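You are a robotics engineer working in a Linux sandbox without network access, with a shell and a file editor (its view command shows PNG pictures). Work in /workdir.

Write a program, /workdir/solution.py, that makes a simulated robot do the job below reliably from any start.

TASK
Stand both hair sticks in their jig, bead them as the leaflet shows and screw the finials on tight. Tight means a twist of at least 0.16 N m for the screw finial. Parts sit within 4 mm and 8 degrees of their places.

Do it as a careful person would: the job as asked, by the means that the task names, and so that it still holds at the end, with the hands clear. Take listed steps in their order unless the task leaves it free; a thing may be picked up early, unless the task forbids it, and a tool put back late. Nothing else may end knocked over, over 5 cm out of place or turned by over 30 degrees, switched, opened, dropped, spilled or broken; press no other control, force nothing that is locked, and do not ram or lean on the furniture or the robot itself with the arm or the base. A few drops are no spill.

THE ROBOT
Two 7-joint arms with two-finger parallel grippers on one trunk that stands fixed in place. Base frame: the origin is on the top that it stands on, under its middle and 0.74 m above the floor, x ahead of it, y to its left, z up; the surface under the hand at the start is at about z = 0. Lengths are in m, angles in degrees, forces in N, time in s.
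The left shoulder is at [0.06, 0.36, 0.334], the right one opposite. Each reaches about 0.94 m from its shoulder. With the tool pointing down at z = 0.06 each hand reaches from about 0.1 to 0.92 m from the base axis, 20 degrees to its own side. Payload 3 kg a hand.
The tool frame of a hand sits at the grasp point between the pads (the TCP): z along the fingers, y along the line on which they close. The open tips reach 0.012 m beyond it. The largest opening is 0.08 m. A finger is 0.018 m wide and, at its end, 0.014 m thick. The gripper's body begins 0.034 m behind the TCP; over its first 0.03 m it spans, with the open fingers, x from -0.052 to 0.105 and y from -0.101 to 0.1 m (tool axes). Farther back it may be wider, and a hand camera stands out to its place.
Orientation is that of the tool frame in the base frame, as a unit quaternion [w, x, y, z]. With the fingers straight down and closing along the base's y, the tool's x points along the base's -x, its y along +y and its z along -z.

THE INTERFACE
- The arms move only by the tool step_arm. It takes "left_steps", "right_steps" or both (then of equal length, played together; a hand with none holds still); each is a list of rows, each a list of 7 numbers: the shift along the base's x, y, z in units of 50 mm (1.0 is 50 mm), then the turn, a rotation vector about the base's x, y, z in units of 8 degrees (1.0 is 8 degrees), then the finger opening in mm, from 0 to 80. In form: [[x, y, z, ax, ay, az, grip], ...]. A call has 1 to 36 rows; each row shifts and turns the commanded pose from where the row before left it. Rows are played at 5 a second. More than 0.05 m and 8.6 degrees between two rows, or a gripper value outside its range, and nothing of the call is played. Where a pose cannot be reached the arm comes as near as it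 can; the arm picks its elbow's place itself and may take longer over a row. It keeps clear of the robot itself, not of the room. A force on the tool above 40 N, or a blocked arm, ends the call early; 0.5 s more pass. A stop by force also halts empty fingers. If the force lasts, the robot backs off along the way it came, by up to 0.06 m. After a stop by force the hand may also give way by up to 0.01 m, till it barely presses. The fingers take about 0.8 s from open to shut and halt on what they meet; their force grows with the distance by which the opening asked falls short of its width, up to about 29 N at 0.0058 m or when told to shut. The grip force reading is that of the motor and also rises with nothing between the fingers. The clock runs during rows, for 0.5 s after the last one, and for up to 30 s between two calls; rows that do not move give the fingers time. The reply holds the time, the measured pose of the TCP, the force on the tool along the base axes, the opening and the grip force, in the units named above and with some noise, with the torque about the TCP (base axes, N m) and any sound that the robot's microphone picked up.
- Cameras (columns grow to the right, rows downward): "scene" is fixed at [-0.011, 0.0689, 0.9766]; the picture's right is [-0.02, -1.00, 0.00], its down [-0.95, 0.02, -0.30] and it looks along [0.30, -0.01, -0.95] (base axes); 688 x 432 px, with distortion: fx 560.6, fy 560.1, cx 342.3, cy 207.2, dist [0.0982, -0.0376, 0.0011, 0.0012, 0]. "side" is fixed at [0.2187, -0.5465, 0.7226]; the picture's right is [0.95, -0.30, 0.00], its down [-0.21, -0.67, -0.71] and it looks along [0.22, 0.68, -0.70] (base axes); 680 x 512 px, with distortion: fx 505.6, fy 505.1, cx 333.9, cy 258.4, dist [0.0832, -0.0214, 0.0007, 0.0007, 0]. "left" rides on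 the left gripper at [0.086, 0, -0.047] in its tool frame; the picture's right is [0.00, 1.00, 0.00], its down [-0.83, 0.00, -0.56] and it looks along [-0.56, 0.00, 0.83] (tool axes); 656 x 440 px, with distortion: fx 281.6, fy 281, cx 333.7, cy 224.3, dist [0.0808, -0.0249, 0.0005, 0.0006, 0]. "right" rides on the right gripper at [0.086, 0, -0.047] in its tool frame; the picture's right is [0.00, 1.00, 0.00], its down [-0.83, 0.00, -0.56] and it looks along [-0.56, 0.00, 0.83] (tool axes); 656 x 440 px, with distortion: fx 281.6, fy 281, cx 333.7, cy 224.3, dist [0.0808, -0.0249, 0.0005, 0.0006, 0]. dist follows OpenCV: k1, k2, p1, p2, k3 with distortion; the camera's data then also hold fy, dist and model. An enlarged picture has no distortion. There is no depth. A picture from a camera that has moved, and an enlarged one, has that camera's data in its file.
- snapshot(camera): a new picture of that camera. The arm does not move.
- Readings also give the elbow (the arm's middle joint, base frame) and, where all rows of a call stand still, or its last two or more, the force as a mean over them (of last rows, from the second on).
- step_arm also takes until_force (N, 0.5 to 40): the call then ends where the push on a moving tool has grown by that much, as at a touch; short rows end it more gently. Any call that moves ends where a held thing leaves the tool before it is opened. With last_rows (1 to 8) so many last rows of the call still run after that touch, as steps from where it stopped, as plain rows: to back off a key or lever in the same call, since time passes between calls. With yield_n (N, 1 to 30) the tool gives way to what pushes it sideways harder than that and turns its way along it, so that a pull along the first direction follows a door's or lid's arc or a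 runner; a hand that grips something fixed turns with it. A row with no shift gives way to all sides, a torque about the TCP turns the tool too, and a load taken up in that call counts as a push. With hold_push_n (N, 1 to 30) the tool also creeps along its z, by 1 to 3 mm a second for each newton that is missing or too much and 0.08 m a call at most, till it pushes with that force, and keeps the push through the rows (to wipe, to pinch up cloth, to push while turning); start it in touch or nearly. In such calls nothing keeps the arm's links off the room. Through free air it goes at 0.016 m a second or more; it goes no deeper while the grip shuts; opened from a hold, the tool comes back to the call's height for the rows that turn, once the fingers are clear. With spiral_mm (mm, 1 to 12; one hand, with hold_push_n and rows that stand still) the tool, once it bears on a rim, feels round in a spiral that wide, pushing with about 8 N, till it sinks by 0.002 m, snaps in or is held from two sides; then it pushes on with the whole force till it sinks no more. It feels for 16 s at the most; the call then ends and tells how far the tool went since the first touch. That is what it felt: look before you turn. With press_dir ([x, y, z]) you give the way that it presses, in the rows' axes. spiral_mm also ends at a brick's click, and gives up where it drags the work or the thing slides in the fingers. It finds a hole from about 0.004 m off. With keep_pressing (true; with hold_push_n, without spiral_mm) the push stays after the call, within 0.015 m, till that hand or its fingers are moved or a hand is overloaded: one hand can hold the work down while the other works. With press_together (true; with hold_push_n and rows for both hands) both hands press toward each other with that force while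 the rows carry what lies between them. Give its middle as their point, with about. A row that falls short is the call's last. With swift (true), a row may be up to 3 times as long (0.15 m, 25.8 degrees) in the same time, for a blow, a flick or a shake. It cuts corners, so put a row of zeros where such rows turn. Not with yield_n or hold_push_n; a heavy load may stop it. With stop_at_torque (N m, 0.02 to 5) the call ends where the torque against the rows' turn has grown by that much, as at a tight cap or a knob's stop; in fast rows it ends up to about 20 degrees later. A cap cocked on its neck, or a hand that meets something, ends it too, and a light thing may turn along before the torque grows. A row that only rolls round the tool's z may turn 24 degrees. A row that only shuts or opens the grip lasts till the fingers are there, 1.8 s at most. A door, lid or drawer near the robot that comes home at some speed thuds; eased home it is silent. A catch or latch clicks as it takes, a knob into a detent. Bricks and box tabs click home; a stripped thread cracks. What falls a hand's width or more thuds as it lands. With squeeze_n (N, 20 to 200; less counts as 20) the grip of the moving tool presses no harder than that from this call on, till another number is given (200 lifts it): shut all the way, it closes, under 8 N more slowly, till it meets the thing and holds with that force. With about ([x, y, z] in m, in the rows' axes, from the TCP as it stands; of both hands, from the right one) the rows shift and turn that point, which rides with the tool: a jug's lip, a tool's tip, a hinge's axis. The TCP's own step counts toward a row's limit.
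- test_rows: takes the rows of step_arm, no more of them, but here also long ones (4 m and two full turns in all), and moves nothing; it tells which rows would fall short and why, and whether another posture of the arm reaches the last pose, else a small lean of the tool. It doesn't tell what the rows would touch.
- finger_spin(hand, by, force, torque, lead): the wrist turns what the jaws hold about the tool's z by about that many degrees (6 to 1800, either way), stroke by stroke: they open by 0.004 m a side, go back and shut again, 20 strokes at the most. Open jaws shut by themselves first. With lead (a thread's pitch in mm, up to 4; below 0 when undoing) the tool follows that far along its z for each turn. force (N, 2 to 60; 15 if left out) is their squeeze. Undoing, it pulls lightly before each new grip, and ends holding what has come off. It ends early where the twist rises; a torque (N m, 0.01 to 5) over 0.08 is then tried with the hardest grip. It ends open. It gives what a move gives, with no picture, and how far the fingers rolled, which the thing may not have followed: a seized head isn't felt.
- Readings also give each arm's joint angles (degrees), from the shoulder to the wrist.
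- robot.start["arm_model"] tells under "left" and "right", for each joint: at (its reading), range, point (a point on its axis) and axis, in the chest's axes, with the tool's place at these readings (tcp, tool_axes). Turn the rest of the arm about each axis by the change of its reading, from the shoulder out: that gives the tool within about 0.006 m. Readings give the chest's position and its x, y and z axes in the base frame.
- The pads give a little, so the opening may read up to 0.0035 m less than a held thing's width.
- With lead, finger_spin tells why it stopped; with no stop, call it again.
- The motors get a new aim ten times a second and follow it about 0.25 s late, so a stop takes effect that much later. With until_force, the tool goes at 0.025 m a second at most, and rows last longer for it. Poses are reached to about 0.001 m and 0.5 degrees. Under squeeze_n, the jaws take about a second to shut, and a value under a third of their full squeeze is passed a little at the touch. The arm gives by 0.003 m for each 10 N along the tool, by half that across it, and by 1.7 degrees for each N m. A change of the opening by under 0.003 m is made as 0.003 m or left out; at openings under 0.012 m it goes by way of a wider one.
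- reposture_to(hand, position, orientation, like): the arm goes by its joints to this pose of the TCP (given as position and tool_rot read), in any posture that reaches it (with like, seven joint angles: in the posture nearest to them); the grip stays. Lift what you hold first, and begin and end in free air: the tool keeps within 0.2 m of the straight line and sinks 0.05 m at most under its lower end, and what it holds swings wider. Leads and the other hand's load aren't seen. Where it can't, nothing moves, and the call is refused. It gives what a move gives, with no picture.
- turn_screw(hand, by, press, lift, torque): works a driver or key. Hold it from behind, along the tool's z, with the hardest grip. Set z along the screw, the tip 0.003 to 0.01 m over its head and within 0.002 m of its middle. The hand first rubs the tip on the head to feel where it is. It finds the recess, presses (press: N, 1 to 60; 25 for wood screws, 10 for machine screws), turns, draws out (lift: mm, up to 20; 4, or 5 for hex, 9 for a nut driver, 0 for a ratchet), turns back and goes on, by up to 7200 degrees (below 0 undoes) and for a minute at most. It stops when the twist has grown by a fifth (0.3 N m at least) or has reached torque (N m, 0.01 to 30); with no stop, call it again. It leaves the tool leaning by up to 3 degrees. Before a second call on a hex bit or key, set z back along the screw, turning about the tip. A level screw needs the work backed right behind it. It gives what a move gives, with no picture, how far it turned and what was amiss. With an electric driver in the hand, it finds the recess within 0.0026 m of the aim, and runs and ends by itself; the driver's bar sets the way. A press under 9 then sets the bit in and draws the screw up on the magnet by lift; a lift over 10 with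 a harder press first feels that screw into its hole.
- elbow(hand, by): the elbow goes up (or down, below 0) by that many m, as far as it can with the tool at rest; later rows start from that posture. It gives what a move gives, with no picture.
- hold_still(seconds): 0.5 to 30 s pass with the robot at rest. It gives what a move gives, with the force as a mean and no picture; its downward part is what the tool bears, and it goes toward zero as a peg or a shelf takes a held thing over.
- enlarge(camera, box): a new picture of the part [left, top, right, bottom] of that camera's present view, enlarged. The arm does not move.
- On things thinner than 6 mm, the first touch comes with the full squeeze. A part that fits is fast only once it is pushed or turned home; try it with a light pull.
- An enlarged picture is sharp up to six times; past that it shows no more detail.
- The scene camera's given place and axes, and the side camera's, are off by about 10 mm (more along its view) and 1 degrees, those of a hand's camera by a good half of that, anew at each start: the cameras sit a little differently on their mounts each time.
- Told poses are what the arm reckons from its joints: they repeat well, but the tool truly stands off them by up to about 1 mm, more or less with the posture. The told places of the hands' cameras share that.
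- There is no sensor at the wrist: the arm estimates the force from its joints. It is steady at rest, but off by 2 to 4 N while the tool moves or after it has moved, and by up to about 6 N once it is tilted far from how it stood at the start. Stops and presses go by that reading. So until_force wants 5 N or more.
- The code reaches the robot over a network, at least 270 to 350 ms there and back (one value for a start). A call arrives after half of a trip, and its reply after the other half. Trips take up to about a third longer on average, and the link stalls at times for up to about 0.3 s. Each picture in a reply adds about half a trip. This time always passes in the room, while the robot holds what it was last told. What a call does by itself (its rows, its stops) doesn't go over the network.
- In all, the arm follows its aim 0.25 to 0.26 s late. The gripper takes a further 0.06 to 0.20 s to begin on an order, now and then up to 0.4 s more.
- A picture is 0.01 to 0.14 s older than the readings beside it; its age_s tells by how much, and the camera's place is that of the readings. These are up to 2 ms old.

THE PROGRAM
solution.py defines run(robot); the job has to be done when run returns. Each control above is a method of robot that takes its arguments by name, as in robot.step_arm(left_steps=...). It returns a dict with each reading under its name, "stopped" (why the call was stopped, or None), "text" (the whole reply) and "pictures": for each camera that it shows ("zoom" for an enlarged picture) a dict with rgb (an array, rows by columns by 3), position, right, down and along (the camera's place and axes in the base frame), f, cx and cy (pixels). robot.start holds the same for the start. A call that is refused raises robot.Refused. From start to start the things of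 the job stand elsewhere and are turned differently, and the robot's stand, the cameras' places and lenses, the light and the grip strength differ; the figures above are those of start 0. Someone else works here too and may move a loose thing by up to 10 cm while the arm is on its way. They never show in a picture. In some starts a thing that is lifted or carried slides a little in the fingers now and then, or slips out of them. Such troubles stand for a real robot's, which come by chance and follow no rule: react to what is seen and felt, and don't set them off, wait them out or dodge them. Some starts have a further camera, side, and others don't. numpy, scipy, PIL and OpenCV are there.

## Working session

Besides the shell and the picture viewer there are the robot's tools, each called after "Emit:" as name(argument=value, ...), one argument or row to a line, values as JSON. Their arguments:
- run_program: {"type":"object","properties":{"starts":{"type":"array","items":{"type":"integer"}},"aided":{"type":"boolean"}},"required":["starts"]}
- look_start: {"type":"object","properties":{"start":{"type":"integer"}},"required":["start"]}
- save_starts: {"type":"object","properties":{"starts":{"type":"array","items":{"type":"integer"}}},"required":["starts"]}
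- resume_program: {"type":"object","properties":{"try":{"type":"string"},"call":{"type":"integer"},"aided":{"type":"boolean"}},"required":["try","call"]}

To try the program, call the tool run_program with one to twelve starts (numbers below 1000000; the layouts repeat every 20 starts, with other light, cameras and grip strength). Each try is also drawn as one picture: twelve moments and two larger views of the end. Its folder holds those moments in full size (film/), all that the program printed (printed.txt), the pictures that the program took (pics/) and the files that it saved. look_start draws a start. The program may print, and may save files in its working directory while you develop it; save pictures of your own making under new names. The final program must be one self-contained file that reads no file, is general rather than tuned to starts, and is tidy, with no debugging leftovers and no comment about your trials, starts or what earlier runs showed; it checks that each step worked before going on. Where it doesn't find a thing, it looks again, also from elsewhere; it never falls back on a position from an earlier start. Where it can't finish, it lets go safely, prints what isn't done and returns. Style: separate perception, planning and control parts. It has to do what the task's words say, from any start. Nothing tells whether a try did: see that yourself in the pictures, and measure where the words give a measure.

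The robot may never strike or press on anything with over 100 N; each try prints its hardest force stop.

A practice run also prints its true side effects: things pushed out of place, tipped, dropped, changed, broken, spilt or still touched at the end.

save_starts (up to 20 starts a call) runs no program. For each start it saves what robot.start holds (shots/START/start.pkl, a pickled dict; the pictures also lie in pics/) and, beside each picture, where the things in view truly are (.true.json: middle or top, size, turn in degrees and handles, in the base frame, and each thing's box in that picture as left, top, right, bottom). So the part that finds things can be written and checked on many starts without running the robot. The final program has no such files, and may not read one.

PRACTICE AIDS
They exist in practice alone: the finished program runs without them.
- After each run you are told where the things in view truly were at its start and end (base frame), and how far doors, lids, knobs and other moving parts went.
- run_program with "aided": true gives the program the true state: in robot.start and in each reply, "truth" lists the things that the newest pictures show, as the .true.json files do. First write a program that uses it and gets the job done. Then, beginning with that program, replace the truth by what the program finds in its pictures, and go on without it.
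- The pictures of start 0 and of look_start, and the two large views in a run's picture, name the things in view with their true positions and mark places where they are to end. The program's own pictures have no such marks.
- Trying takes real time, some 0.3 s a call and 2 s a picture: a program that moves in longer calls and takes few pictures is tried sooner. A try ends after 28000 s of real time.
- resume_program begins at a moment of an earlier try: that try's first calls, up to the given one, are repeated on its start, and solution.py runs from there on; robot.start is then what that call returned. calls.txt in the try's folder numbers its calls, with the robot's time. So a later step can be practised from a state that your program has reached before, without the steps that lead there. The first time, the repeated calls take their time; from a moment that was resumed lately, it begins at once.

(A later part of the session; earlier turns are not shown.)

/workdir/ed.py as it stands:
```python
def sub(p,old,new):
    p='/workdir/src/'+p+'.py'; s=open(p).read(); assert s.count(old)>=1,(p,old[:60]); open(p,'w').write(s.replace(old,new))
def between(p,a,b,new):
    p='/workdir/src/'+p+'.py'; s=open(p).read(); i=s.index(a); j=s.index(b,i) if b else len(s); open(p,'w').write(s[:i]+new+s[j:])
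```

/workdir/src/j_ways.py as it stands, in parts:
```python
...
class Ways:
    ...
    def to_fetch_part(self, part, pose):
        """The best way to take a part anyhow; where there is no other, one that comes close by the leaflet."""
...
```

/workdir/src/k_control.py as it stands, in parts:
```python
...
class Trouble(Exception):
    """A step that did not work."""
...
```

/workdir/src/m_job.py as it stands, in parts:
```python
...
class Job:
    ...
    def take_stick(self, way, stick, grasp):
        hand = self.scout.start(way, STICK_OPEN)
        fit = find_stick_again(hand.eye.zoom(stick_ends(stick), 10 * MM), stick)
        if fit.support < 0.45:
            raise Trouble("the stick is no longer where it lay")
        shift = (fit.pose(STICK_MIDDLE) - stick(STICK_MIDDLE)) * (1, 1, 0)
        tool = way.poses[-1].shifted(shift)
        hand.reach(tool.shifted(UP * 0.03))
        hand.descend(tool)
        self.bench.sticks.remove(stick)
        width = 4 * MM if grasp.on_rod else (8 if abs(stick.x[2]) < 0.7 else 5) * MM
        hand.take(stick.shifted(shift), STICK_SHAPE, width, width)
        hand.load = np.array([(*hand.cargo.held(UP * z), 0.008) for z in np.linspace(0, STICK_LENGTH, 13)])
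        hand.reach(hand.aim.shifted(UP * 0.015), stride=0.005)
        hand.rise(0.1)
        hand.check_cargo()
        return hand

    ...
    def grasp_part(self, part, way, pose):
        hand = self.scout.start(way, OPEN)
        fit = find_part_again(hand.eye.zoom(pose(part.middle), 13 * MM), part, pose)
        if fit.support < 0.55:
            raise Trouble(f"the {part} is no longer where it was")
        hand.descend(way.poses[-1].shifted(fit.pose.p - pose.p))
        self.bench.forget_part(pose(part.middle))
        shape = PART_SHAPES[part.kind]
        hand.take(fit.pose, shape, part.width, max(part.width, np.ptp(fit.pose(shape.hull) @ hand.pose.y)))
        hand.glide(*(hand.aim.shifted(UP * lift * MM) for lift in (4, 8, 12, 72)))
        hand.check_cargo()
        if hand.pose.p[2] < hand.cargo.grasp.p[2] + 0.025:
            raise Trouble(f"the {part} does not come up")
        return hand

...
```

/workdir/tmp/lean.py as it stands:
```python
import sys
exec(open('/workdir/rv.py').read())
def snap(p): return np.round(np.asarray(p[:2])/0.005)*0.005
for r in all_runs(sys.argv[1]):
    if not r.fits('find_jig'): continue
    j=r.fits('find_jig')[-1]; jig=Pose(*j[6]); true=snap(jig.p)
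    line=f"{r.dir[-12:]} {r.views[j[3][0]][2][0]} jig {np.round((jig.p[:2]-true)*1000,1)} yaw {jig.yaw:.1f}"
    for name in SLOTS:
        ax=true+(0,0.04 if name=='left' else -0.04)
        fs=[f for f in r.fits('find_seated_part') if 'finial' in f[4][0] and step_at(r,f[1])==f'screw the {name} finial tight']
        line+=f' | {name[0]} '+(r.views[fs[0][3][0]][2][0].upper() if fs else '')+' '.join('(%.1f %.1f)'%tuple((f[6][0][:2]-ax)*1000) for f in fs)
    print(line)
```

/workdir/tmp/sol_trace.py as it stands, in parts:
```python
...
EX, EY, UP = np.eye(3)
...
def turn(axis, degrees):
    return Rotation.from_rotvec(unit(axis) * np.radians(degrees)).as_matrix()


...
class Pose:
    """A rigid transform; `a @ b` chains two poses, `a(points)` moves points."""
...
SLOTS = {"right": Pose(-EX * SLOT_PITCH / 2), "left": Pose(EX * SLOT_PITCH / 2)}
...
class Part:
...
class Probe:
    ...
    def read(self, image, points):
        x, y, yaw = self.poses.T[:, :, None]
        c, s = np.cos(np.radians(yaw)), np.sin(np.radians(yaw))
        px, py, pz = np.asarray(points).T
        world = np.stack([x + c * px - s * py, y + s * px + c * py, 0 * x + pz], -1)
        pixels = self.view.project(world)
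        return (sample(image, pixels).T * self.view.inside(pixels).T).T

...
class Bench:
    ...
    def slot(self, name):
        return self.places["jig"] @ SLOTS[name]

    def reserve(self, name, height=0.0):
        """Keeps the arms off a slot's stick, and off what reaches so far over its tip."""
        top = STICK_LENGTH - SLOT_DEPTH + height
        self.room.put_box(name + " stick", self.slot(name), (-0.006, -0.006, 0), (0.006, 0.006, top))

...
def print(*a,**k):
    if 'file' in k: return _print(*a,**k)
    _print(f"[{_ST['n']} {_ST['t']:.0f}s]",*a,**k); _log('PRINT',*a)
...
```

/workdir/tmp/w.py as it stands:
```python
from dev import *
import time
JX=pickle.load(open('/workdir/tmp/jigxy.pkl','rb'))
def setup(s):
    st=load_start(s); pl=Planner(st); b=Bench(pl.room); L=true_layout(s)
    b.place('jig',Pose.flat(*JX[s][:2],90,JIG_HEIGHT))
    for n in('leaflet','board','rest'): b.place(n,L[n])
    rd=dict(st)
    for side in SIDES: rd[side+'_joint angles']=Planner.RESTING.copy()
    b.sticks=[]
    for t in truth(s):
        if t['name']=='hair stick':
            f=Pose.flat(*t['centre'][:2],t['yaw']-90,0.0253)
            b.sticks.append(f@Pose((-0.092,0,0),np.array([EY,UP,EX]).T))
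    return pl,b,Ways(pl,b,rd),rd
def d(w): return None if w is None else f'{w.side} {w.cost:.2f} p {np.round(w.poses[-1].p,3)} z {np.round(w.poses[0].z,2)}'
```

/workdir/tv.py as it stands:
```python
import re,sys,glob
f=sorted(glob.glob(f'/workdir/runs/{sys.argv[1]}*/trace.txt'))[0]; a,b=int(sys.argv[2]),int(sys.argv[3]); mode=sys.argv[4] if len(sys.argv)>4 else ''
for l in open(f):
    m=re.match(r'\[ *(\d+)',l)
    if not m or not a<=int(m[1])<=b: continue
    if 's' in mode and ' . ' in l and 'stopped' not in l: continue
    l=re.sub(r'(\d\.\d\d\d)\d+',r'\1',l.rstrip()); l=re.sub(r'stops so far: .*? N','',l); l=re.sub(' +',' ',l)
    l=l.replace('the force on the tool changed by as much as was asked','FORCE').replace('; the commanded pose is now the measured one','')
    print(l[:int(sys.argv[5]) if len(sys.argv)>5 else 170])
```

```bash
cd /workdir; for r in 034_start167 034_start162 034_start172 034_start160 034_start165; do echo $r; grep "let_go\|===== screw\|PRINT" runs/$r/trace.txt | sed 's/.*let_go *//; s/ 0.0s//; s/.*===== screw.*/\nSCREW/; s/.*PRINT.*/|/' | tr '\n' ' '; echo; grep -o "gf [0-9.]*" runs/$r/trace.txt | awk '$2>15{s+=$2;n++}END{print "mean grip",s/n}'; done; python3 - '034' < tmp/lean.py; python3 tv.py 034_start172 755 829 s 170 | grep -v let_go
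```

```text
034_start167
 SCREW /set_grip (285.2 -60.3 200.0) g30.0 F [1.4, 0.1, 1.7] Mz -0.09 gf 0.1 0.000 /set_grip (285.7 -60.3 199.9) g29.6 F [2.0, 1.5, 1.5] Mz -0.12 gf 0.0 0.010 /set_grip (285.1 -60.2 199.8) g29.6 F [1.4, 1.0, 0.2] Mz -0.12 gf 0.0 0.020 /set_grip (285.1 -60.1 200.0) g30.0 F [1.0, -0.1, 1.4] Mz -0.09 gf 0.1 0.010 /set_grip (285.5 -60.5 199.9) g29.6 F [1.1, 0.8, -0.4] Mz -0.08 gf 0.1 0.030 /set_grip (284.8 -60.3 199.7) g29.6 F [1.6, 0.6, 0.4] Mz -0.05 gf 0.1 -0.010 /set_grip (284.9 -60.1 199.8) g30.0 F [2.8, 0.4, -0.4] Mz -0.11 gf 0.1 0.000 /set_grip (285.0 -60.4 200.1) g29.6 F [0.9, 0.9, 1.5] Mz -0.21 gf 0.0 0.020 /set_grip (285.3 -60.3 200.1) g29.6 F [1.2, 1.3, 0.6] Mz -0.04 gf 0.0 0.070 /set_grip (285.5 -59.9 200.6) g30.4 F [1.3, 1.3, 1.2] Mz 0.02 gf 0.2 0.050 /set_grip (285.9 -59.6 200.0) g29.6 F [1.9, -0.1, -0.5] Mz 0.02 gf 0.1 0.130 /set_grip (285.4 -60.1 200.4) g30.0 F [2.2, 2.6, 0.3] Mz -0.08 gf 0.2 0.170 /set_grip (285.6 -60.2 200.7) g30.4 F [-0.3, 0.3, 1.7] Mz 0.01 gf 0.0 0.210 /set_grip (285.7 -60.3 200.7) g29.6 F [0.4, -0.6, 0.8] Mz 0.04 gf 0.0 0.010 /set_grip (285.9 -60.4 200.8) g30.0 F [2.9, -0.1, 1.5] Mz -0.09 gf 0.0 0.200 /set_grip (285.6 -60.5 200.7) g30.0 F [0.2, 1.4, -1.0] Mz 0.04 gf 0.2 0.010 |  SCREW /set_grip (285.4 19.7 199.9) g30.0 F [2.0, 0.8, -0.9] Mz -0.06 gf 0.0 -0.030 /set_grip (285.1 19.6 200.0) g30.0 F [1.6, 1.0, 0.5] Mz -0.22 gf 0.1 0.010 /set_grip (285.1 19.5 199.8) g30.4 F [0.9, -1.4, -1.5] Mz -0.15 gf 0.1 0.010 /set_grip (285.4 19.9 199.9) g29.6 F [0.3, 1.6, -0.3] Mz -0.05 gf 0.0 0.020 /set_grip (285.2 19.6 200.0) g30.0 F [0.5, 1.5, 0.7] Mz -0.13 gf 0.2 0.040 /set_grip (285.5 19.8 200.5) g30.0 F [3.2, -1.8, 0.9] Mz -0.05 gf 0.1 0.010 /set_grip (285.6 19.7 200.0) g30.0 F [1.6, -0.3, 2.5] Mz -0.02 gf 0.1 0.030 /set_grip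 (285.0 20.0 199.8) g30.0 F [2.1, 2.1, 3.2] Mz -0.17 gf 0.0 0.040 /set_grip (285.3 19.7 200.2) g29.6 F [2.5, 0.1, 1.1] Mz -0.06 gf 0.1 0.130 /set_grip (285.4 19.4 200.1) g30.0 F [1.6, -0.7, 1.3] Mz -0.06 gf 0.0 0.230 /set_grip (285.5 19.6 200.4) g30.4 F [1.4, 0.9, 1.1] Mz -0.11 gf 0.1 0.060 /set_grip (285.3 19.8 200.4) g30.4 F [-0.2, -0.2, 0.9] Mz -0.21 gf 0.2 0.140 /set_grip (286.0 20.2 200.6) g29.6 F [1.9, 1.2, 1.4] Mz -0.1 gf 0.1 0.030 /set_grip (285.4 20.0 200.6) g30.0 F [2.2, 0.8, 2.7] Mz -0.15 gf 0.0 0.070 /set_grip (285.9 19.9 200.1) g30.0 F [2.5, 0.1, 0.5] Mz -0.04 gf 0.1 0.070 /set_grip (285.5 19.8 201.0) g30.4 F [-0.4, -0.1, 1.3] Mz -0.17 gf 0.1 0.140 /set_grip (285.5 19.9 199.9) g29.6 F [0.7, 0.2, 2.3] Mz -0.08 gf 0.0 0.090 /set_grip (285.7 19.5 199.8) g30.0 F [1.8, 0.3, 1.7] Mz -0.11 gf 0.1 0.010 /set_grip (285.5 19.6 200.6) g30.0 F [2.1, -0.7, 1.5] Mz -0.18 gf 0.0 0.110 /set_grip (285.5 19.7 199.5) g30.4 F [-0.3, -1.7, 0.3] Mz -0.16 gf 0.0 0.010 /set_grip (285.7 19.7 199.9) g30.4 F [0.7, 0.7, 0.0] Mz -0.16 gf 0.1 0.070 /set_grip (285.3 19.9 200.2) g29.6 F [2.0, 0.6, 0.0] Mz -0.07 gf 0.1 0.090 /set_grip (285.4 19.6 199.7) g30.0 F [1.2, 1.5, 2.3] Mz -0.13 gf 0.1 0.110 /set_grip (285.7 19.7 199.8) g30.4 F [1.5, 0.4, -0.4] Mz -0.1 gf 0.0 0.100 /set_grip (285.3 19.6 199.7) g29.6 F [2.3, 0.3, 4.0] Mz -0.09 gf 0.0 0.080 /set_grip (285.4 19.5 200.0) g30.0 F [3.6, 0.9, -0.6] Mz -0.09 gf 0.0 0.090 /set_grip (285.8 19.7 199.7) g30.0 F [1.6, -0.2, 1.2] Mz -0.14 gf 0.0 0.010 /set_grip (285.9 19.4 199.8) g29.6 F [0.3, -0.3, 0.5] Mz -0.16 gf 0.1 0.060 /set_grip (285.9 19.5 199.5) g30.0 F [0.8, -0.3, 1.4] Mz 0.02 gf 0.0 0.080 /set_grip (286.0 19.6 200.2) g29.6 F [0.9, 0.6, 1.7] Mz -0.1 gf 0.0 0.130 /set_grip (285.7 19.7 199.5) g30.0 F [2.0, 0.0, -0.2] Mz -0.07 gf 0.1 0.080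 /set_grip (285.9 19.8 199.8) g30.0 F [2.7, 1.7, -0.1] Mz 0.07 gf 0.1 -0.030 /set_grip (285.6 19.7 199.7) g29.6 F [3.2, -1.0, 1.1] Mz -0.13 gf 0.0 0.000 /set_grip (285.4 19.7 200.1) g29.6 F [1.4, 0.7, 1.3] Mz -0.02 gf 0.0 0.090 /set_grip (285.8 19.8 200.2) g29.6 F [0.9, 2.5, 0.0] Mz -0.05 gf 0.1 0.150 /set_grip (285.9 19.9 200.0) g30.0 F [0.3, -1.8, 1.3] Mz -0.09 gf 0.0 0.040 /set_grip (285.8 19.8 199.9) g30.0 F [1.5, 0.2, 2.2] Mz 0.0 gf 0.1 0.110 /set_grip (285.7 19.9 200.6) g29.6 F [-0.5, 0.2, 0.1] Mz -0.09 gf 0.1 0.100 /set_grip (285.7 19.4 199.7) g30.4 F [2.8, -0.2, -0.4] Mz -0.06 gf 0.1 0.060 /set_grip (285.7 19.6 200.0) g30.0 F [1.7, 0.8, 1.6] Mz -0.02 gf 0.1 0.160 /set_grip (285.4 19.5 200.3) g30.0 F [2.6, -0.9, 0.9] Mz -0.14 gf 0.0 0.070 /set_grip (285.6 19.5 199.8) g30.0 F [0.0, -0.8, 1.0] Mz -0.13 gf 0.1 0.170 /set_grip (285.7 20.0 200.1) g29.6 F [2.0, 0.1, 2.0] Mz -0.09 gf 0.0 0.110 /set_grip (285.6 19.5 199.6) g30.0 F [0.3, 0.1, -0.3] Mz -0.06 gf 0.0 0.060 /set_grip (285.8 20.2 200.3) g30.0 F [1.8, -0.4, -0.2] Mz -0.14 gf 0.0 0.210 /set_grip (285.2 20.2 200.3) g30.0 F [0.8, 1.7, 1.2] Mz 0.0 gf 0.1 0.000 | | 
mean grip 36.9008
034_start162
 SCREW /set_grip (284.9 -60.0 199.7) g29.8 F [-1.3, 0.5, 0.2] Mz -0.11 gf 0.0 0.020 /set_grip (284.4 -59.7 199.9) g30.1 F [-0.9, 0.2, -0.5] Mz -0.16 gf 0.0 0.020 /set_grip (284.8 -60.2 199.8) g30.1 F [-1.2, 0.5, 0.0] Mz -0.08 gf 0.0 0.010 /set_grip (284.3 -59.4 200.2) g29.4 F [-1.3, -0.6, -0.9] Mz -0.01 gf 0.2 0.090 /set_grip (284.9 -59.7 200.2) g29.8 F [-1.3, 1.0, 0.7] Mz 0.09 gf 0.1 0.020 /set_grip (284.6 -60.2 199.8) g30.1 F [-1.9, 0.2, -1.2] Mz 0.08 gf 0.0 0.000 /set_grip (284.7 -59.7 200.1) g29.8 F [-0.6, -0.2, 0.0] Mz 0.05 gf 0.0 0.030 /set_grip (284.2 -59.4 200.0) g29.8 F [0.0, 0.9, 0.6] Mz -0.07 gf 0.1 0.020 /set_grip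 (284.6 -59.6 200.0) g29.4 F [-0.2, -0.9, -0.3] Mz 0.16 gf 0.0 -0.020 /set_grip (284.9 -60.0 199.9) g30.1 F [-1.0, 0.6, -1.0] Mz 0.08 gf 0.0 0.070 /set_grip (284.7 -60.4 200.4) g29.4 F [-0.9, -0.5, -0.6] Mz 0.24 gf 0.2 0.080 /set_grip (284.8 -59.9 200.6) g30.4 F [0.2, 1.1, -1.3] Mz 0.11 gf 0.0 0.100 /set_grip (285.0 -59.9 199.9) g30.1 F [0.1, -1.8, 0.8] Mz 0.12 gf 0.0 0.140 /set_grip (285.0 -59.9 200.3) g29.8 F [0.4, 0.7, -1.2] Mz 0.12 gf 0.1 0.150 /set_grip (285.1 -59.8 200.5) g29.4 F [-0.6, 0.5, 0.8] Mz 0.07 gf 0.0 0.090 /set_grip (284.8 -60.0 200.8) g30.1 F [0.1, 0.7, 0.8] Mz 0.18 gf 0.0 0.110 /set_grip (284.8 -59.8 200.6) g30.4 F [-1.2, -0.7, -0.5] Mz 0.15 gf 0.1 0.150 /set_grip (284.8 -59.7 199.9) g30.1 F [0.1, -0.1, 1.5] Mz 0.26 gf 0.1 0.030 /set_grip (284.4 -59.5 199.9) g29.8 F [-0.3, -0.1, 0.0] Mz -0.01 gf 0.1 0.230 /set_grip (284.9 -59.5 200.3) g29.4 F [0.0, 0.1, -0.7] Mz 0.22 gf 0.1 0.050 /set_grip (285.1 -59.7 200.0) g30.1 F [-1.2, -1.0, 0.7] Mz 0.29 gf 0.1 0.050 /set_grip (284.7 -59.8 200.2) g29.4 F [-1.5, 0.3, 0.5] Mz 0.19 gf 0.0 0.000 /set_grip (284.0 -60.4 200.0) g30.1 F [-1.3, -1.5, -0.8] Mz -0.05 gf 0.0 0.150 /set_grip (284.5 -59.6 200.4) g29.8 F [-0.7, -0.1, -1.6] Mz 0.25 gf 0.1 0.180 /set_grip (284.8 -60.0 200.6) g29.8 F [-2.1, 0.2, 0.1] Mz 0.04 gf 0.0 0.130 /set_grip (285.3 -59.7 200.9) g30.1 F [-0.8, -1.5, -0.3] Mz 0.03 gf 0.0 0.140 /set_grip (284.8 -59.6 200.1) g30.4 F [-0.8, 0.3, -0.5] Mz 0.22 gf 0.1 0.090 /set_grip (284.4 -60.4 200.4) g30.1 F [-0.8, -1.2, -0.7] Mz 0.21 gf 0.0 0.080 /set_grip (284.3 -59.3 200.1) g29.8 F [-0.7, 0.1, 1.1] Mz 0.19 gf 0.1 0.160 /set_grip (284.9 -59.8 200.5) g29.4 F [-2.2, -1.1, 0.4] Mz 0.1 gf 0.0 0.070 /set_grip (285.3 -59.6 199.9) g30.1 F [-0.1, -0.3, 0.5] Mz 0.16 gf 0.2 0.080 /set_grip (284.7 -59.5 200.0) g29.4 F [-1.3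, -1.2, 0.3] Mz 0.24 gf 0.0 0.150 /set_grip (284.1 -60.0 199.9) g30.1 F [-0.7, -1.2, -0.2] Mz 0.12 gf 0.1 0.150 /set_grip (284.8 -60.0 200.1) g29.8 F [-0.6, -0.4, 0.2] Mz 0.09 gf 0.1 0.110 /set_grip (284.6 -60.3 200.6) g29.4 F [-0.9, -0.2, -2.7] Mz 0.03 gf 0.2 0.080 /set_grip (284.4 -60.0 200.5) g30.1 F [-1.4, 1.3, -0.7] Mz 0.0 gf 0.1 0.150 /set_grip (284.9 -60.5 200.9) g30.4 F [-1.5, -1.0, -1.3] Mz 0.11 gf 0.0 0.180 /set_grip (284.6 -60.3 200.4) g30.1 F [1.0, -0.9, -1.3] Mz 0.09 gf 0.0 0.000 |  SCREW /set_grip (285.4 20.0 199.7) g30.1 F [-1.5, 0.4, 0.0] Mz 0.05 gf 0.1 0.000 /set_grip (285.3 19.7 200.1) g29.8 F [-0.2, -0.5, 0.1] Mz 0.19 gf 0.0 0.020 /set_grip (285.2 19.5 199.8) g29.8 F [-0.9, -0.9, -0.5] Mz 0.17 gf 0.0 0.020 /set_grip (285.4 19.7 199.8) g30.1 F [-1.5, -0.5, 0.1] Mz 0.2 gf 0.1 0.010 /set_grip (285.2 19.8 200.2) g29.8 F [-1.5, 0.0, -0.2] Mz 0.18 gf 0.1 0.020 /set_grip (285.4 19.7 199.8) g30.1 F [0.2, -0.2, -1.5] Mz 0.01 gf 0.2 0.020 /set_grip (285.5 19.8 199.8) g29.8 F [-0.6, -0.1, 0.3] Mz 0.11 gf 0.0 0.020 /set_grip (285.2 19.9 199.9) g30.1 F [-0.6, -0.8, 0.2] Mz -0.02 gf 0.0 0.000 /set_grip (285.0 20.2 199.7) g30.1 F [-0.7, 0.6, -0.9] Mz 0.14 gf 0.1 0.110 /set_grip (285.3 19.8 199.8) g29.8 F [-0.6, -1.2, 0.2] Mz 0.05 gf 0.2 0.240 /set_grip (285.1 20.0 199.8) g30.1 F [-0.8, 0.4, 0.4] Mz -0.03 gf 0.0 0.200 /set_grip (285.0 19.9 200.2) g30.4 F [0.6, -0.5, 0.0] Mz 0.12 gf 0.1 -0.010 | | 
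mean grip 35.9823
034_start172
/set_grip (285.3 438.5 203.4) g30.0 F [0.4, 0.9, -0.6] Mz -0.08 gf 0.0 0.020 /set_grip (285.2 438.5 203.1) g30.2 F [0.6, 2.0, -0.5] Mz -0.02 gf 0.1 0.010 /set_grip (285.3 438.9 202.7) g29.9 F [1.6, 2.3, 1.7] Mz 0.07 gf 0.0 0.020  SCREW /set_grip (284.7 438.9 199.9) g30.1 F [1.1, 3.9, 0.4] Mz 0.32 gf 0.1 0.000 /set_grip (284.6 439.1 199.9) g30.1 F [0.1, 0.9, -0.4] Mz 0.02 gf 0.1 0.020 /set_grip (284.9 439.3 200.5) g30.0 F [0.9, 2.1, -0.2] Mz 0.15 gf 0.0 0.010 /set_grip (284.8 439.6 200.3) g30.2 F [0.1, 1.1, -1.4] Mz -0.09 gf 0.0 0.030 /set_grip (284.6 439.6 200.4) g30.2 F [0.8, 2.0, -0.3] Mz 0.1 gf 0.0 0.010 /set_grip (284.7 439.4 200.5) g29.7 F [0.5, 1.7, -2.4] Mz 0.19 gf 0.1 0.010 /set_grip (285.0 439.6 200.1) g30.0 F [1.7, 3.9, -0.6] Mz 0.22 gf 0.1 0.030 /set_grip (284.4 439.7 200.0) g29.9 F [0.1, 1.6, -1.3] Mz 0.15 gf 0.1 0.000 /set_grip (284.9 439.3 200.1) g30.0 F [0.8, 2.9, -0.7] Mz 0.08 gf 0.1 0.010 /set_grip (284.4 439.1 199.8) g29.6 F [-0.5, 1.6, -2.6] Mz -0.1 gf 0.1 0.020 /set_grip (284.5 439.3 199.7) g29.7 F [0.2, 2.5, -1.6] Mz -0.04 gf 0.1 0.020 /set_grip (284.9 439.4 200.0) g30.2 F [1.0, 2.3, 0.7] Mz 0.11 gf 0.1 0.020 /set_grip (284.3 439.1 200.1) g29.8 F [-0.5, 1.2, -0.6] Mz 0.08 gf 0.0 0.010 /set_grip (284.4 439.1 200.4) g29.8 F [-0.4, 2.0, -1.0] Mz -0.03 gf 0.0 0.010 /set_grip (284.9 439.4 199.9) g30.3 F [-0.4, 2.9, -3.3] Mz 0.32 gf 0.0 0.020 /set_grip (284.7 439.3 200.1) g30.1 F [-0.3, 2.9, -1.7] Mz 0.1 gf 0.1 0.010 /set_grip (284.3 439.5 200.6) g30.1 F [-0.1, 1.9, -1.0] Mz 0.11 gf 0.1 0.000 /set_grip (284.9 439.2 200.3) g30.0 F [-1.3, 2.4, -0.7] Mz 0.15 gf 0.1 0.020 /set_grip (284.5 439.2 200.2) g30.3 F [-0.8, 1.2, -0.4] Mz -0.02 gf 0.0 0.010 /set_grip (284.6 439.4 199.9) g30.2 F [0.3, 1.9, -1.1] Mz 0.02 gf 0.1 0.000 /set_grip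 (284.8 439.3 200.4) g29.6 F [0.8, 2.4, -2.0] Mz 0.28 gf 0.1 0.020 /set_grip (284.4 439.0 200.1) g30.1 F [0.0, 0.4, -0.8] Mz 0.04 gf 0.0 0.030 /set_grip (284.4 439.2 200.1) g30.1 F [-0.3, 2.0, -0.3] Mz 0.14 gf 0.1 0.020 /set_grip (285.0 439.4 199.7) g29.8 F [-0.7, 1.0, -0.7] Mz 0.08 gf 0.1 0.010 /set_grip (284.7 439.5 200.3) g29.7 F [0.0, 2.1, -1.6] Mz 0.08 gf 0.0 0.030 /set_grip (284.7 439.3 200.1) g29.7 F [-0.1, 3.6, -0.4] Mz 0.07 gf 0.1 0.030 /set_grip (284.1 439.7 200.5) g30.1 F [2.0, 2.5, -2.0] Mz 0.12 gf 0.0 0.100 /set_grip (284.6 439.5 200.1) g29.7 F [-0.2, 1.9, 0.0] Mz 0.09 gf 0.0 0.190 /set_grip (285.0 439.0 200.6) g29.8 F [0.1, 1.7, -1.1] Mz 0.14 gf 0.0 0.230 /set_grip (284.9 439.2 200.6) g29.6 F [0.6, 5.0, -1.4] Mz 0.23 gf 0.0 0.000 | | /set_grip (282.9 519.5 205.4) g29.8 F [0.8, 1.7, -1.5] Mz 0.2 gf 0.1 0.010 /set_grip (282.2 519.6 205.0) g29.8 F [-0.6, 2.7, 0.6] Mz 0.13 gf 0.1 0.010  SCREW /set_grip (284.5 519.3 200.3) g29.6 F [-1.9, 1.0, -1.2] Mz -0.06 gf 0.1 0.010 /set_grip (284.5 518.9 200.4) g30.2 F [0.8, 2.3, 0.2] Mz 0.08 gf 0.1 0.010 /set_grip (284.4 519.2 200.1) g30.0 F [0.0, 1.2, 0.3] Mz -0.05 gf 0.1 0.010 /set_grip (284.6 519.2 200.0) g30.1 F [-1.2, 1.1, -2.0] Mz 0.06 gf 0.1 0.000 /set_grip (284.8 519.0 200.0) g30.2 F [0.1, 0.9, -2.8] Mz 0.07 gf 0.2 0.020 /set_grip (284.7 519.1 200.4) g30.1 F [0.1, 3.6, -0.5] Mz -0.06 gf 0.1 0.020 /set_grip (284.2 519.5 200.1) g30.2 F [-1.8, 1.6, 1.0] Mz 0.14 gf 0.1 0.010 /set_grip (284.7 519.7 199.9) g30.0 F [0.1, 1.1, -1.7] Mz 0.22 gf 0.2 0.020 /set_grip (284.6 518.9 200.2) g30.2 F [-1.5, 1.0, -0.6] Mz 0.27 gf 0.1 0.010 /set_grip (284.6 519.5 199.7) g30.1 F [0.7, 0.6, -2.0] Mz 0.12 gf 0.0 0.020 /set_grip (284.6 519.4 200.1) g29.7 F [-1.4, 2.1, 1.1] Mz 0.16 gf 0.1 0.010 /set_grip (284.6 519.1 200.0) g29.9 F [-0.1,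 3.2, -0.7] Mz 0.35 gf 0.0 0.020 /set_grip (284.4 519.6 200.0) g29.8 F [-0.8, 1.8, -0.7] Mz 0.16 gf 0.2 0.010 /set_grip (284.4 519.2 200.3) g29.9 F [-1.3, 3.7, -0.3] Mz 0.12 gf 0.0 0.010 /set_grip (284.3 519.1 200.2) g29.7 F [0.9, 2.5, -1.5] Mz 0.01 gf 0.0 0.020 /set_grip (284.2 519.4 199.9) g29.6 F [0.6, 3.5, 0.4] Mz 0.02 gf 0.0 0.020 /set_grip (284.5 519.3 199.9) g30.2 F [2.3, 1.2, -2.9] Mz -0.03 gf 0.1 0.020 /set_grip (284.6 519.3 200.2) g29.8 F [0.5, 2.5, -2.9] Mz 0.1 gf 0.1 0.010 /set_grip (284.1 518.8 200.4) g29.9 F [1.1, 2.8, -0.5] Mz 0.04 gf 0.0 0.150 /set_grip (284.4 519.6 200.6) g29.7 F [1.5, 2.8, -1.4] Mz 0.11 gf 0.1 0.200 /set_grip (284.4 519.3 200.5) g29.9 F [0.0, 3.3, -1.2] Mz 0.12 gf 0.1 0.070 /set_grip (284.8 519.2 199.6) g30.0 F [2.0, 3.6, -0.7] Mz 0.13 gf 0.0 0.110 /set_grip (284.6 519.7 200.5) g29.7 F [-1.0, 4.5, -2.7] Mz 0.1 gf 0.0 0.070 /set_grip (284.1 519.1 200.5) g30.1 F [-0.6, 1.3, -1.1] Mz 0.07 gf 0.1 0.240 /set_grip (284.4 518.9 200.0) g30.1 F [-1.0, 3.0, -1.4] Mz 0.11 gf 0.1 -0.140 | /set_grip (284.8 519.5 200.5) g29.7 F [0.3, 3.7, -0.1] Mz -0.08 gf 0.1 0.080 /set_grip (284.7 519.0 199.8) g30.1 F [-0.3, 1.5, -2.3] Mz 0.05 gf 0.1 0.200 /set_grip (284.2 519.1 200.1) g29.6 F [2.0, 2.8, -2.5] Mz 0.06 gf 0.1 0.210 /set_grip (284.7 519.7 200.4) g29.7 F [0.2, 1.9, -1.7] Mz -0.07 gf 0.0 0.000 | | 
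mean grip 26.9914
034_start160
 SCREW /set_grip (285.0 40.2 199.7) g30.0 F [-0.6, -1.0, -1.1] Mz -0.02 gf 0.0 0.010 /set_grip (285.0 40.3 199.8) g29.9 F [0.0, 0.3, -0.8] Mz -0.03 gf 0.1 0.020 /set_grip (285.0 40.5 199.7) g29.8 F [-0.1, 0.0, -0.3] Mz 0.0 gf 0.1 0.020 /set_grip (285.2 40.2 199.9) g30.0 F [-0.7, 1.0, 0.0] Mz -0.04 gf 0.1 0.010 /set_grip (285.6 40.2 200.1) g29.8 F [0.1, 1.2, -0.4] Mz -0.11 gf 0.0 0.040 /set_grip (284.9 39.8 199.7) g29.8 F [0.2, 0.1, -0.7] Mz -0.06 gf 0.0 0.020 /set_grip (285.1 40.0 200.0) g30.2 F [0.8, 0.3, 0.8] Mz 0.03 gf 0.1 0.020 /set_grip (285.2 39.3 199.8) g29.9 F [1.3, 0.5, 0.4] Mz -0.02 gf 0.0 0.000 /set_grip (285.0 39.8 199.7) g29.9 F [0.2, 1.6, 0.9] Mz -0.07 gf 0.0 0.100 /set_grip (285.2 39.8 200.3) g30.5 F [-0.4, 0.7, 0.4] Mz 0.02 gf 0.1 0.120 /set_grip (285.2 39.9 200.4) g30.2 F [-1.0, -0.3, 0.5] Mz -0.05 gf 0.1 0.170 /set_grip (285.1 40.1 199.6) g29.6 F [0.1, 0.1, -0.2] Mz -0.03 gf 0.1 0.120 /set_grip (285.0 39.8 200.4) g30.2 F [0.7, 0.0, -0.6] Mz 0.03 gf 0.0 0.150 /set_grip (285.4 39.7 200.5) g29.8 F [-0.2, 1.1, 0.8] Mz -0.1 gf 0.0 0.230 /set_grip (285.1 40.0 199.6) g30.1 F [-0.1, -0.4, 0.4] Mz 0.06 gf 0.1 0.120 /set_grip (285.2 39.9 200.4) g30.1 F [0.9, -0.1, 0.2] Mz -0.05 gf 0.2 0.180 /set_grip (285.2 39.9 200.3) g29.5 F [0.9, 0.6, -0.3] Mz 0.02 gf 0.0 0.080 /set_grip (285.0 39.9 200.3) g30.2 F [0.7, 1.7, 0.1] Mz -0.02 gf 0.0 0.150 /set_grip (285.3 39.9 199.8) g29.9 F [-0.1, 0.0, 0.6] Mz 0.06 gf 0.1 0.180 /set_grip (285.2 39.8 200.4) g30.0 F [0.3, 0.9, 0.8] Mz 0.0 gf 0.0 0.100 /set_grip (285.2 40.0 200.5) g30.1 F [0.3, 1.2, 0.4] Mz -0.05 gf 0.0 0.190 /set_grip (285.1 40.2 200.5) g30.1 F [0.5, 1.2, 0.8] Mz 0.09 gf 0.1 0.000 |  SCREW /set_grip (284.9 119.7 200.0) g30.1 F [2.2, -0.3, -0.9] Mz -0.08 gf 0.2 0.000 /set_grip (285.2 119.9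 199.9) g29.8 F [1.0, -1.6, -1.7] Mz 0.05 gf 0.0 0.020 /set_grip (285.1 119.4 200.4) g29.8 F [1.0, 0.2, -0.7] Mz 0.04 gf 0.0 0.020 /set_grip (284.7 119.8 200.0) g30.2 F [1.1, -0.4, -1.0] Mz 0.12 gf 0.0 0.020 /set_grip (284.9 119.6 199.8) g29.9 F [0.5, -0.5, -0.3] Mz -0.02 gf 0.0 0.020 /set_grip (285.3 119.5 199.8) g30.0 F [0.7, 0.4, -0.6] Mz 0.1 gf 0.1 0.020 /set_grip (285.0 119.3 199.7) g30.1 F [1.2, 1.1, -0.3] Mz -0.05 gf 0.0 0.020 /set_grip (285.2 119.9 200.1) g30.2 F [0.9, 0.3, -1.5] Mz 0.03 gf 0.0 0.010 /set_grip (284.9 119.7 200.4) g30.2 F [0.5, 1.1, -0.3] Mz 0.02 gf 0.0 0.140 /set_grip (285.0 119.8 200.6) g30.1 F [0.1, 0.3, -1.6] Mz 0.04 gf 0.0 0.220 /set_grip (284.6 119.9 200.2) g30.0 F [0.1, 0.5, -1.8] Mz 0.07 gf 0.1 0.050 /set_grip (285.3 119.9 200.8) g29.9 F [1.7, -1.1, -1.2] Mz -0.03 gf 0.0 0.220 /set_grip (285.3 119.3 200.5) g29.8 F [0.3, 1.1, -1.6] Mz 0.03 gf 0.1 0.010 | | 
mean grip 26.9851
034_start165
 SCREW /set_grip (234.7 -9.5 200.8) g29.9 F [-0.7, 2.1, 0.6] Mz 0.06 gf 0.0 -0.010 /set_grip (234.3 -9.8 200.0) g29.6 F [-0.9, 0.9, -1.1] Mz 0.02 gf 0.0 0.010 /set_grip (234.3 -9.9 200.1) g29.8 F [-1.3, 2.2, 0.1] Mz 0.03 gf 0.2 0.010 /set_grip (234.1 -9.6 199.8) g30.3 F [-1.1, 2.4, 0.3] Mz 0.09 gf 0.1 0.020 /set_grip (234.9 -9.7 199.7) g29.8 F [-0.3, 2.1, 0.0] Mz 0.14 gf 0.0 0.020 /set_grip (234.5 -9.7 199.7) g29.8 F [0.2, 1.4, 0.7] Mz 0.09 gf 0.0 0.020 /set_grip (234.5 -9.6 200.0) g30.1 F [-1.1, 2.3, 1.2] Mz 0.08 gf 0.1 0.010 /set_grip (234.2 -10.0 200.2) g29.9 F [0.1, 0.2, 0.2] Mz 0.01 gf 0.0 0.010 /set_grip (234.9 -9.8 200.2) g30.4 F [0.0, 1.3, -1.6] Mz 0.07 gf 0.1 0.110 /set_grip (234.5 -9.8 200.4) g30.4 F [0.1, 2.3, 0.7] Mz -0.03 gf 0.1 0.180 /set_grip (234.9 -10.1 200.5) g29.8 F [-0.3, 0.7, 0.3] Mz 0.06 gf 0.0 0.190 /set_grip (234.3 -9.9 200.2) g30.3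 F [-1.0, 0.2, 0.7] Mz 0.02 gf 0.1 0.020 /set_grip (234.4 -9.8 200.2) g30.1 F [0.2, 1.5, 1.0] Mz -0.04 gf 0.0 0.140 /set_grip (234.9 -10.2 199.7) g30.4 F [-0.1, 1.1, 0.3] Mz -0.01 gf 0.0 0.200 /set_grip (234.9 -9.7 200.8) g29.8 F [-0.9, 0.7, -0.7] Mz 0.1 gf 0.1 0.000 |  SCREW /set_grip (235.1 70.4 200.7) g29.6 F [-0.3, 0.3, -0.2] Mz -0.13 gf 0.0 0.010 /set_grip (234.8 69.9 200.3) g29.9 F [-0.9, 0.0, -0.2] Mz -0.16 gf 0.1 0.020 /set_grip (234.7 70.0 199.7) g29.8 F [-0.4, 0.4, 0.3] Mz -0.16 gf 0.1 0.020 /set_grip (234.9 69.6 199.7) g29.9 F [-0.9, 1.1, 0.0] Mz -0.15 gf 0.1 0.020 /set_grip (234.8 69.7 199.8) g29.6 F [-1.1, -1.3, 0.2] Mz -0.15 gf 0.0 0.020 /set_grip (234.7 69.6 199.8) g29.8 F [-1.2, -0.7, -0.3] Mz -0.09 gf 0.2 0.020 /set_grip (234.6 69.5 199.7) g30.3 F [0.3, -0.2, 0.3] Mz -0.1 gf 0.1 0.020 /set_grip (234.7 69.8 200.0) g29.9 F [-1.0, -0.9, 0.5] Mz -0.09 gf 0.2 0.010 /set_grip (234.2 69.9 199.6) g29.9 F [-1.2, 0.0, 0.1] Mz -0.15 gf 0.1 0.160 /set_grip (234.3 70.1 200.5) g29.6 F [-0.6, 0.8, -0.7] Mz -0.19 gf 0.1 0.170 /set_grip (234.5 70.4 200.1) g29.9 F [0.7, -0.1, -1.3] Mz -0.07 gf 0.2 0.050 /set_grip (234.7 70.7 200.6) g30.4 F [-0.8, -1.0, 0.0] Mz -0.1 gf 0.0 0.130 /set_grip (234.8 70.0 199.6) g29.9 F [1.2, 0.6, -1.6] Mz -0.06 gf 0.0 0.010 /set_grip (234.8 70.4 200.6) g29.8 F [-1.8, -0.2, 0.7] Mz -0.1 gf 0.0 0.230 /set_grip (235.0 70.3 200.5) g29.8 F [-1.2, 0.3, -1.1] Mz -0.08 gf 0.0 0.080 /set_grip (234.8 70.5 199.8) g29.9 F [-1.4, 0.3, 0.6] Mz 0.01 gf 0.1 -0.010 /set_grip (234.6 70.6 200.7) g30.4 F [-0.8, -0.7, -0.2] Mz -0.16 gf 0.0 0.100 /set_grip (234.8 70.0 199.6) g29.9 F [-0.6, -0.2, 1.3] Mz -0.03 gf 0.1 0.090 /set_grip (235.1 70.4 200.5) g29.8 F [-1.3, -0.2, 0.5] Mz -0.13 gf 0.0 0.230 /set_grip (234.9 70.1 199.9) g29.8 F [-0.3, 0.5, -0.4] Mz -0.09 gf 0.1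 -0.050 | | 
mean grip 33.9741
034_start160 r jig [ 0.1 -0.1] yaw 90.0 | r L(0.5 -0.2) (1.4 -0.1) | l R(0.1 -0.3) (-0.2 -0.6)
034_start161 r jig [-0.5  0. ] yaw 89.9 | r L(-0.1 -0.4) (0.2 -0.4) | l R(-0.8 0.5) (-0.1 0.4)
034_start162 r jig [-0.  -0.2] yaw 89.9 | r L(0.6 -0.2) (0.5 0.2) | l L(0.5 0.2) (0.2 -0.3)
034_start163 r jig [0.1 0.6] yaw 90.0 | r L(-1.5 1.1) (-0.9 -0.0) | l R(0.1 0.2) (0.3 -0.1)
034_start165 r jig [-0.4  0.4] yaw 90.0 | r L(-0.7 1.0) (2.8 0.3) (-1.3 0.0) | l R(-0.5 0.5) (2.7 0.3) (-0.2 1.2)
034_start166 l jig [-0.1  0.6] yaw 90.1 | r L(-0.0 1.9) (0.4 1.4) | l L(-0.2 0.8) (-0.8 -0.7)
034_start167 r jig [0.7 0.1] yaw 89.8 | r L(-0.0 0.5) (-0.2 -0.2) | l L(-0.3 -0.3) (0.1 0.2)
034_start169 r jig [-0.   0.2] yaw 90.0 | r L(-0.0 0.9) (-0.6 -1.1) | l R(-0.0 1.0) (0.2 -0.4)
034_start170 r jig [ 0.1 -0.3] yaw 89.9 | r L(0.0 -0.1) (-0.3 0.5) | l R(-0.3 0.3) (-0.5 0.2)
034_start171 r jig [ 0.3 -0. ] yaw 89.9 | r L(-0.7 -1.2) (-0.9 0.7) | l L(-0.5 -0.8) (-0.5 -0.2)
034_start172 l jig [-0.5 -0.6] yaw 90.1 | r L(-0.1 -1.1) (-0.6 -0.5) | l L(-2.7 3.1) (-3.8 0.9) (-3.9 0.9) (3.9 -3.7) (-0.5 -0.1)
034_start173 r jig [-1.1 -1.1] yaw 90.3 | r L(0.0 -1.1) (-0.4 -0.2) | l R(-0.6 0.0) (-0.1 -0.7)
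[777 1693.5] find_seated_part gold finial [775, 777] sup 0.51 p (281.2 520.9 187.5) z [-0. -0. 1.] yaw -0.1 1.2s
[777 1693.5] PRINT Trouble at 'screw the left finial tight': cannot make out the finial on its stick
[780 1702.0] to_tighten way left cost 3.74 n 7 p (310.3 520.9 235.5) z [-0. -0.21 -0.98] j [-27. -34. -12. 165. 4. 56. 52.] 11.7s
[786 1720.3] find_seated_part gold finial [784, 786] sup 0.81 p (281.1 520.9 188.0) z [-0. 0. 1.] yaw 0.3 1.1s
[815 1781.9] find_seated_part gold finial [813, 815] sup 0.68 p (288.9 516.3 187.8) z [ 0. -0. 1.] yaw 15.4 0.9s
[827 1804.6] find_seated_part gold finial [825, 827] sup 0.64 p (284.5 519.9 188.0) z [-0. 0. 1.] yaw -12.9 1.0s
[827 1804.6] PRINT The left finial took a twist of 0.20 N m.
[829 1811.0] PRINT Both hair sticks are done.
```

```bash
cd /workdir; python3 - <<'E'
exec(open('ed.py').read())
sub('m_job','''            if fit.support < 0.55:
                raise Trouble("cannot make out the finial on its stick")''','''            if fit.support < 0.45:
                raise Trouble("cannot make out the finial on its stick")''')
E
cat > tmp/w9.py <<'E'
exec(open('tmp/w.py').read())
import sys,time
part=Part('red','round bead')
for s in map(int,sys.argv[1:]):
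    pl,b,ways,rd=setup(s); b.sticks=[]
    for n in SLOTS: b.reserve(n); b.tips[n]=Pose(b.slot(n).p+UP*0.129)
    P=b.places; out=[]
    spots=[('leaf',P['leaflet'],(x,-0.006)) for x in (-0.17,0,0.17)]+[('jig',P['jig'],xy) for xy in ((0,0.038),(0,-0.038),(0.05,0.04),(0.087,0),(-0.087,0),(0,0.06),(0,-0.06))]+[('board',P['board'],xy) for xy in ((0.085,0),(-0.085,0),(0,0.105),(0,-0.105))]
    for name,f,(x,y) in spots:
        m=f(np.array([x,y,0]))*(1,1,0)+UP*0.009
        pose=Pose(m,turn(UP,f.yaw+20)@turn(EY,90))@Pose(-part.middle)
        w=ways.to_fetch_part(part,pose)
        out.append(f"{name}({x},{y}):"+('NONE' if w is None else '%.1f'%w.cost))
    print(s,' '.join(out),flush=True)
E
(python3 - 0 5 12 < tmp/w9.py > tmp/o1.txt &  python3 - 3 8 6 < tmp/w9.py > tmp/o2.txt; wait); cat tmp/o1.txt tmp/o2.txt
```

```text
0 leaf(-0.17,-0.006):2.2 leaf(0,-0.006):1.4 leaf(0.17,-0.006):1.0 jig(0,0.038):NONE jig(0,-0.038):NONE jig(0.05,0.04):NONE jig(0.087,0):NONE jig(-0.087,0):NONE jig(0,0.06):2.3 jig(0,-0.06):1.5 board(0.085,0):NONE board(-0.085,0):2.4 board(0,0.105):0.7 board(0,-0.105):NONE
5 leaf(-0.17,-0.006):1.1 leaf(0,-0.006):2.9 leaf(0.17,-0.006):NONE jig(0,0.038):NONE jig(0,-0.038):NONE jig(0.05,0.04):NONE jig(0.087,0):NONE jig(-0.087,0):NONE jig(0,0.06):NONE jig(0,-0.06):2.4 board(0.085,0):1.1 board(-0.085,0):NONE board(0,0.105):1.3 board(0,-0.105):NONE
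12 leaf(-0.17,-0.006):1.2 leaf(0,-0.006):1.6 leaf(0.17,-0.006):1.2 jig(0,0.038):NONE jig(0,-0.038):NONE jig(0.05,0.04):NONE jig(0.087,0):NONE jig(-0.087,0):NONE jig(0,0.06):NONE jig(0,-0.06):1.4 board(0.085,0):1.3 board(-0.085,0):NONE board(0,0.105):0.7 board(0,-0.105):NONE
3 leaf(-0.17,-0.006):2.0 leaf(0,-0.006):1.2 leaf(0.17,-0.006):1.4 jig(0,0.038):NONE jig(0,-0.038):NONE jig(0.05,0.04):NONE jig(0.087,0):NONE jig(-0.087,0):NONE jig(0,0.06):NONE jig(0,-0.06):1.5 board(0.085,0):2.2 board(-0.085,0):NONE board(0,0.105):0.7 board(0,-0.105):1.2
8 leaf(-0.17,-0.006):1.1 leaf(0,-0.006):2.3 leaf(0.17,-0.006):2.0 jig(0,0.038):NONE jig(0,-0.038):NONE jig(0.05,0.04):NONE jig(0.087,0):NONE jig(-0.087,0):NONE jig(0,0.06):NONE jig(0,-0.06):1.5 board(0.085,0):NONE board(-0.085,0):1.7 board(0,0.105):1.6 board(0,-0.105):NONE
6 leaf(-0.17,-0.006):1.2 leaf(0,-0.006):1.7 leaf(0.17,-0.006):NONE jig(0,0.038):NONE jig(0,-0.038):NONE jig(0.05,0.04):NONE jig(0.087,0):NONE jig(-0.087,0):NONE jig(0,0.06):NONE jig(0,-0.06):1.4 board(0.085,0):NONE board(-0.085,0):NONE board(0,0.105):2.2 board(0,-0.105):NONE
```

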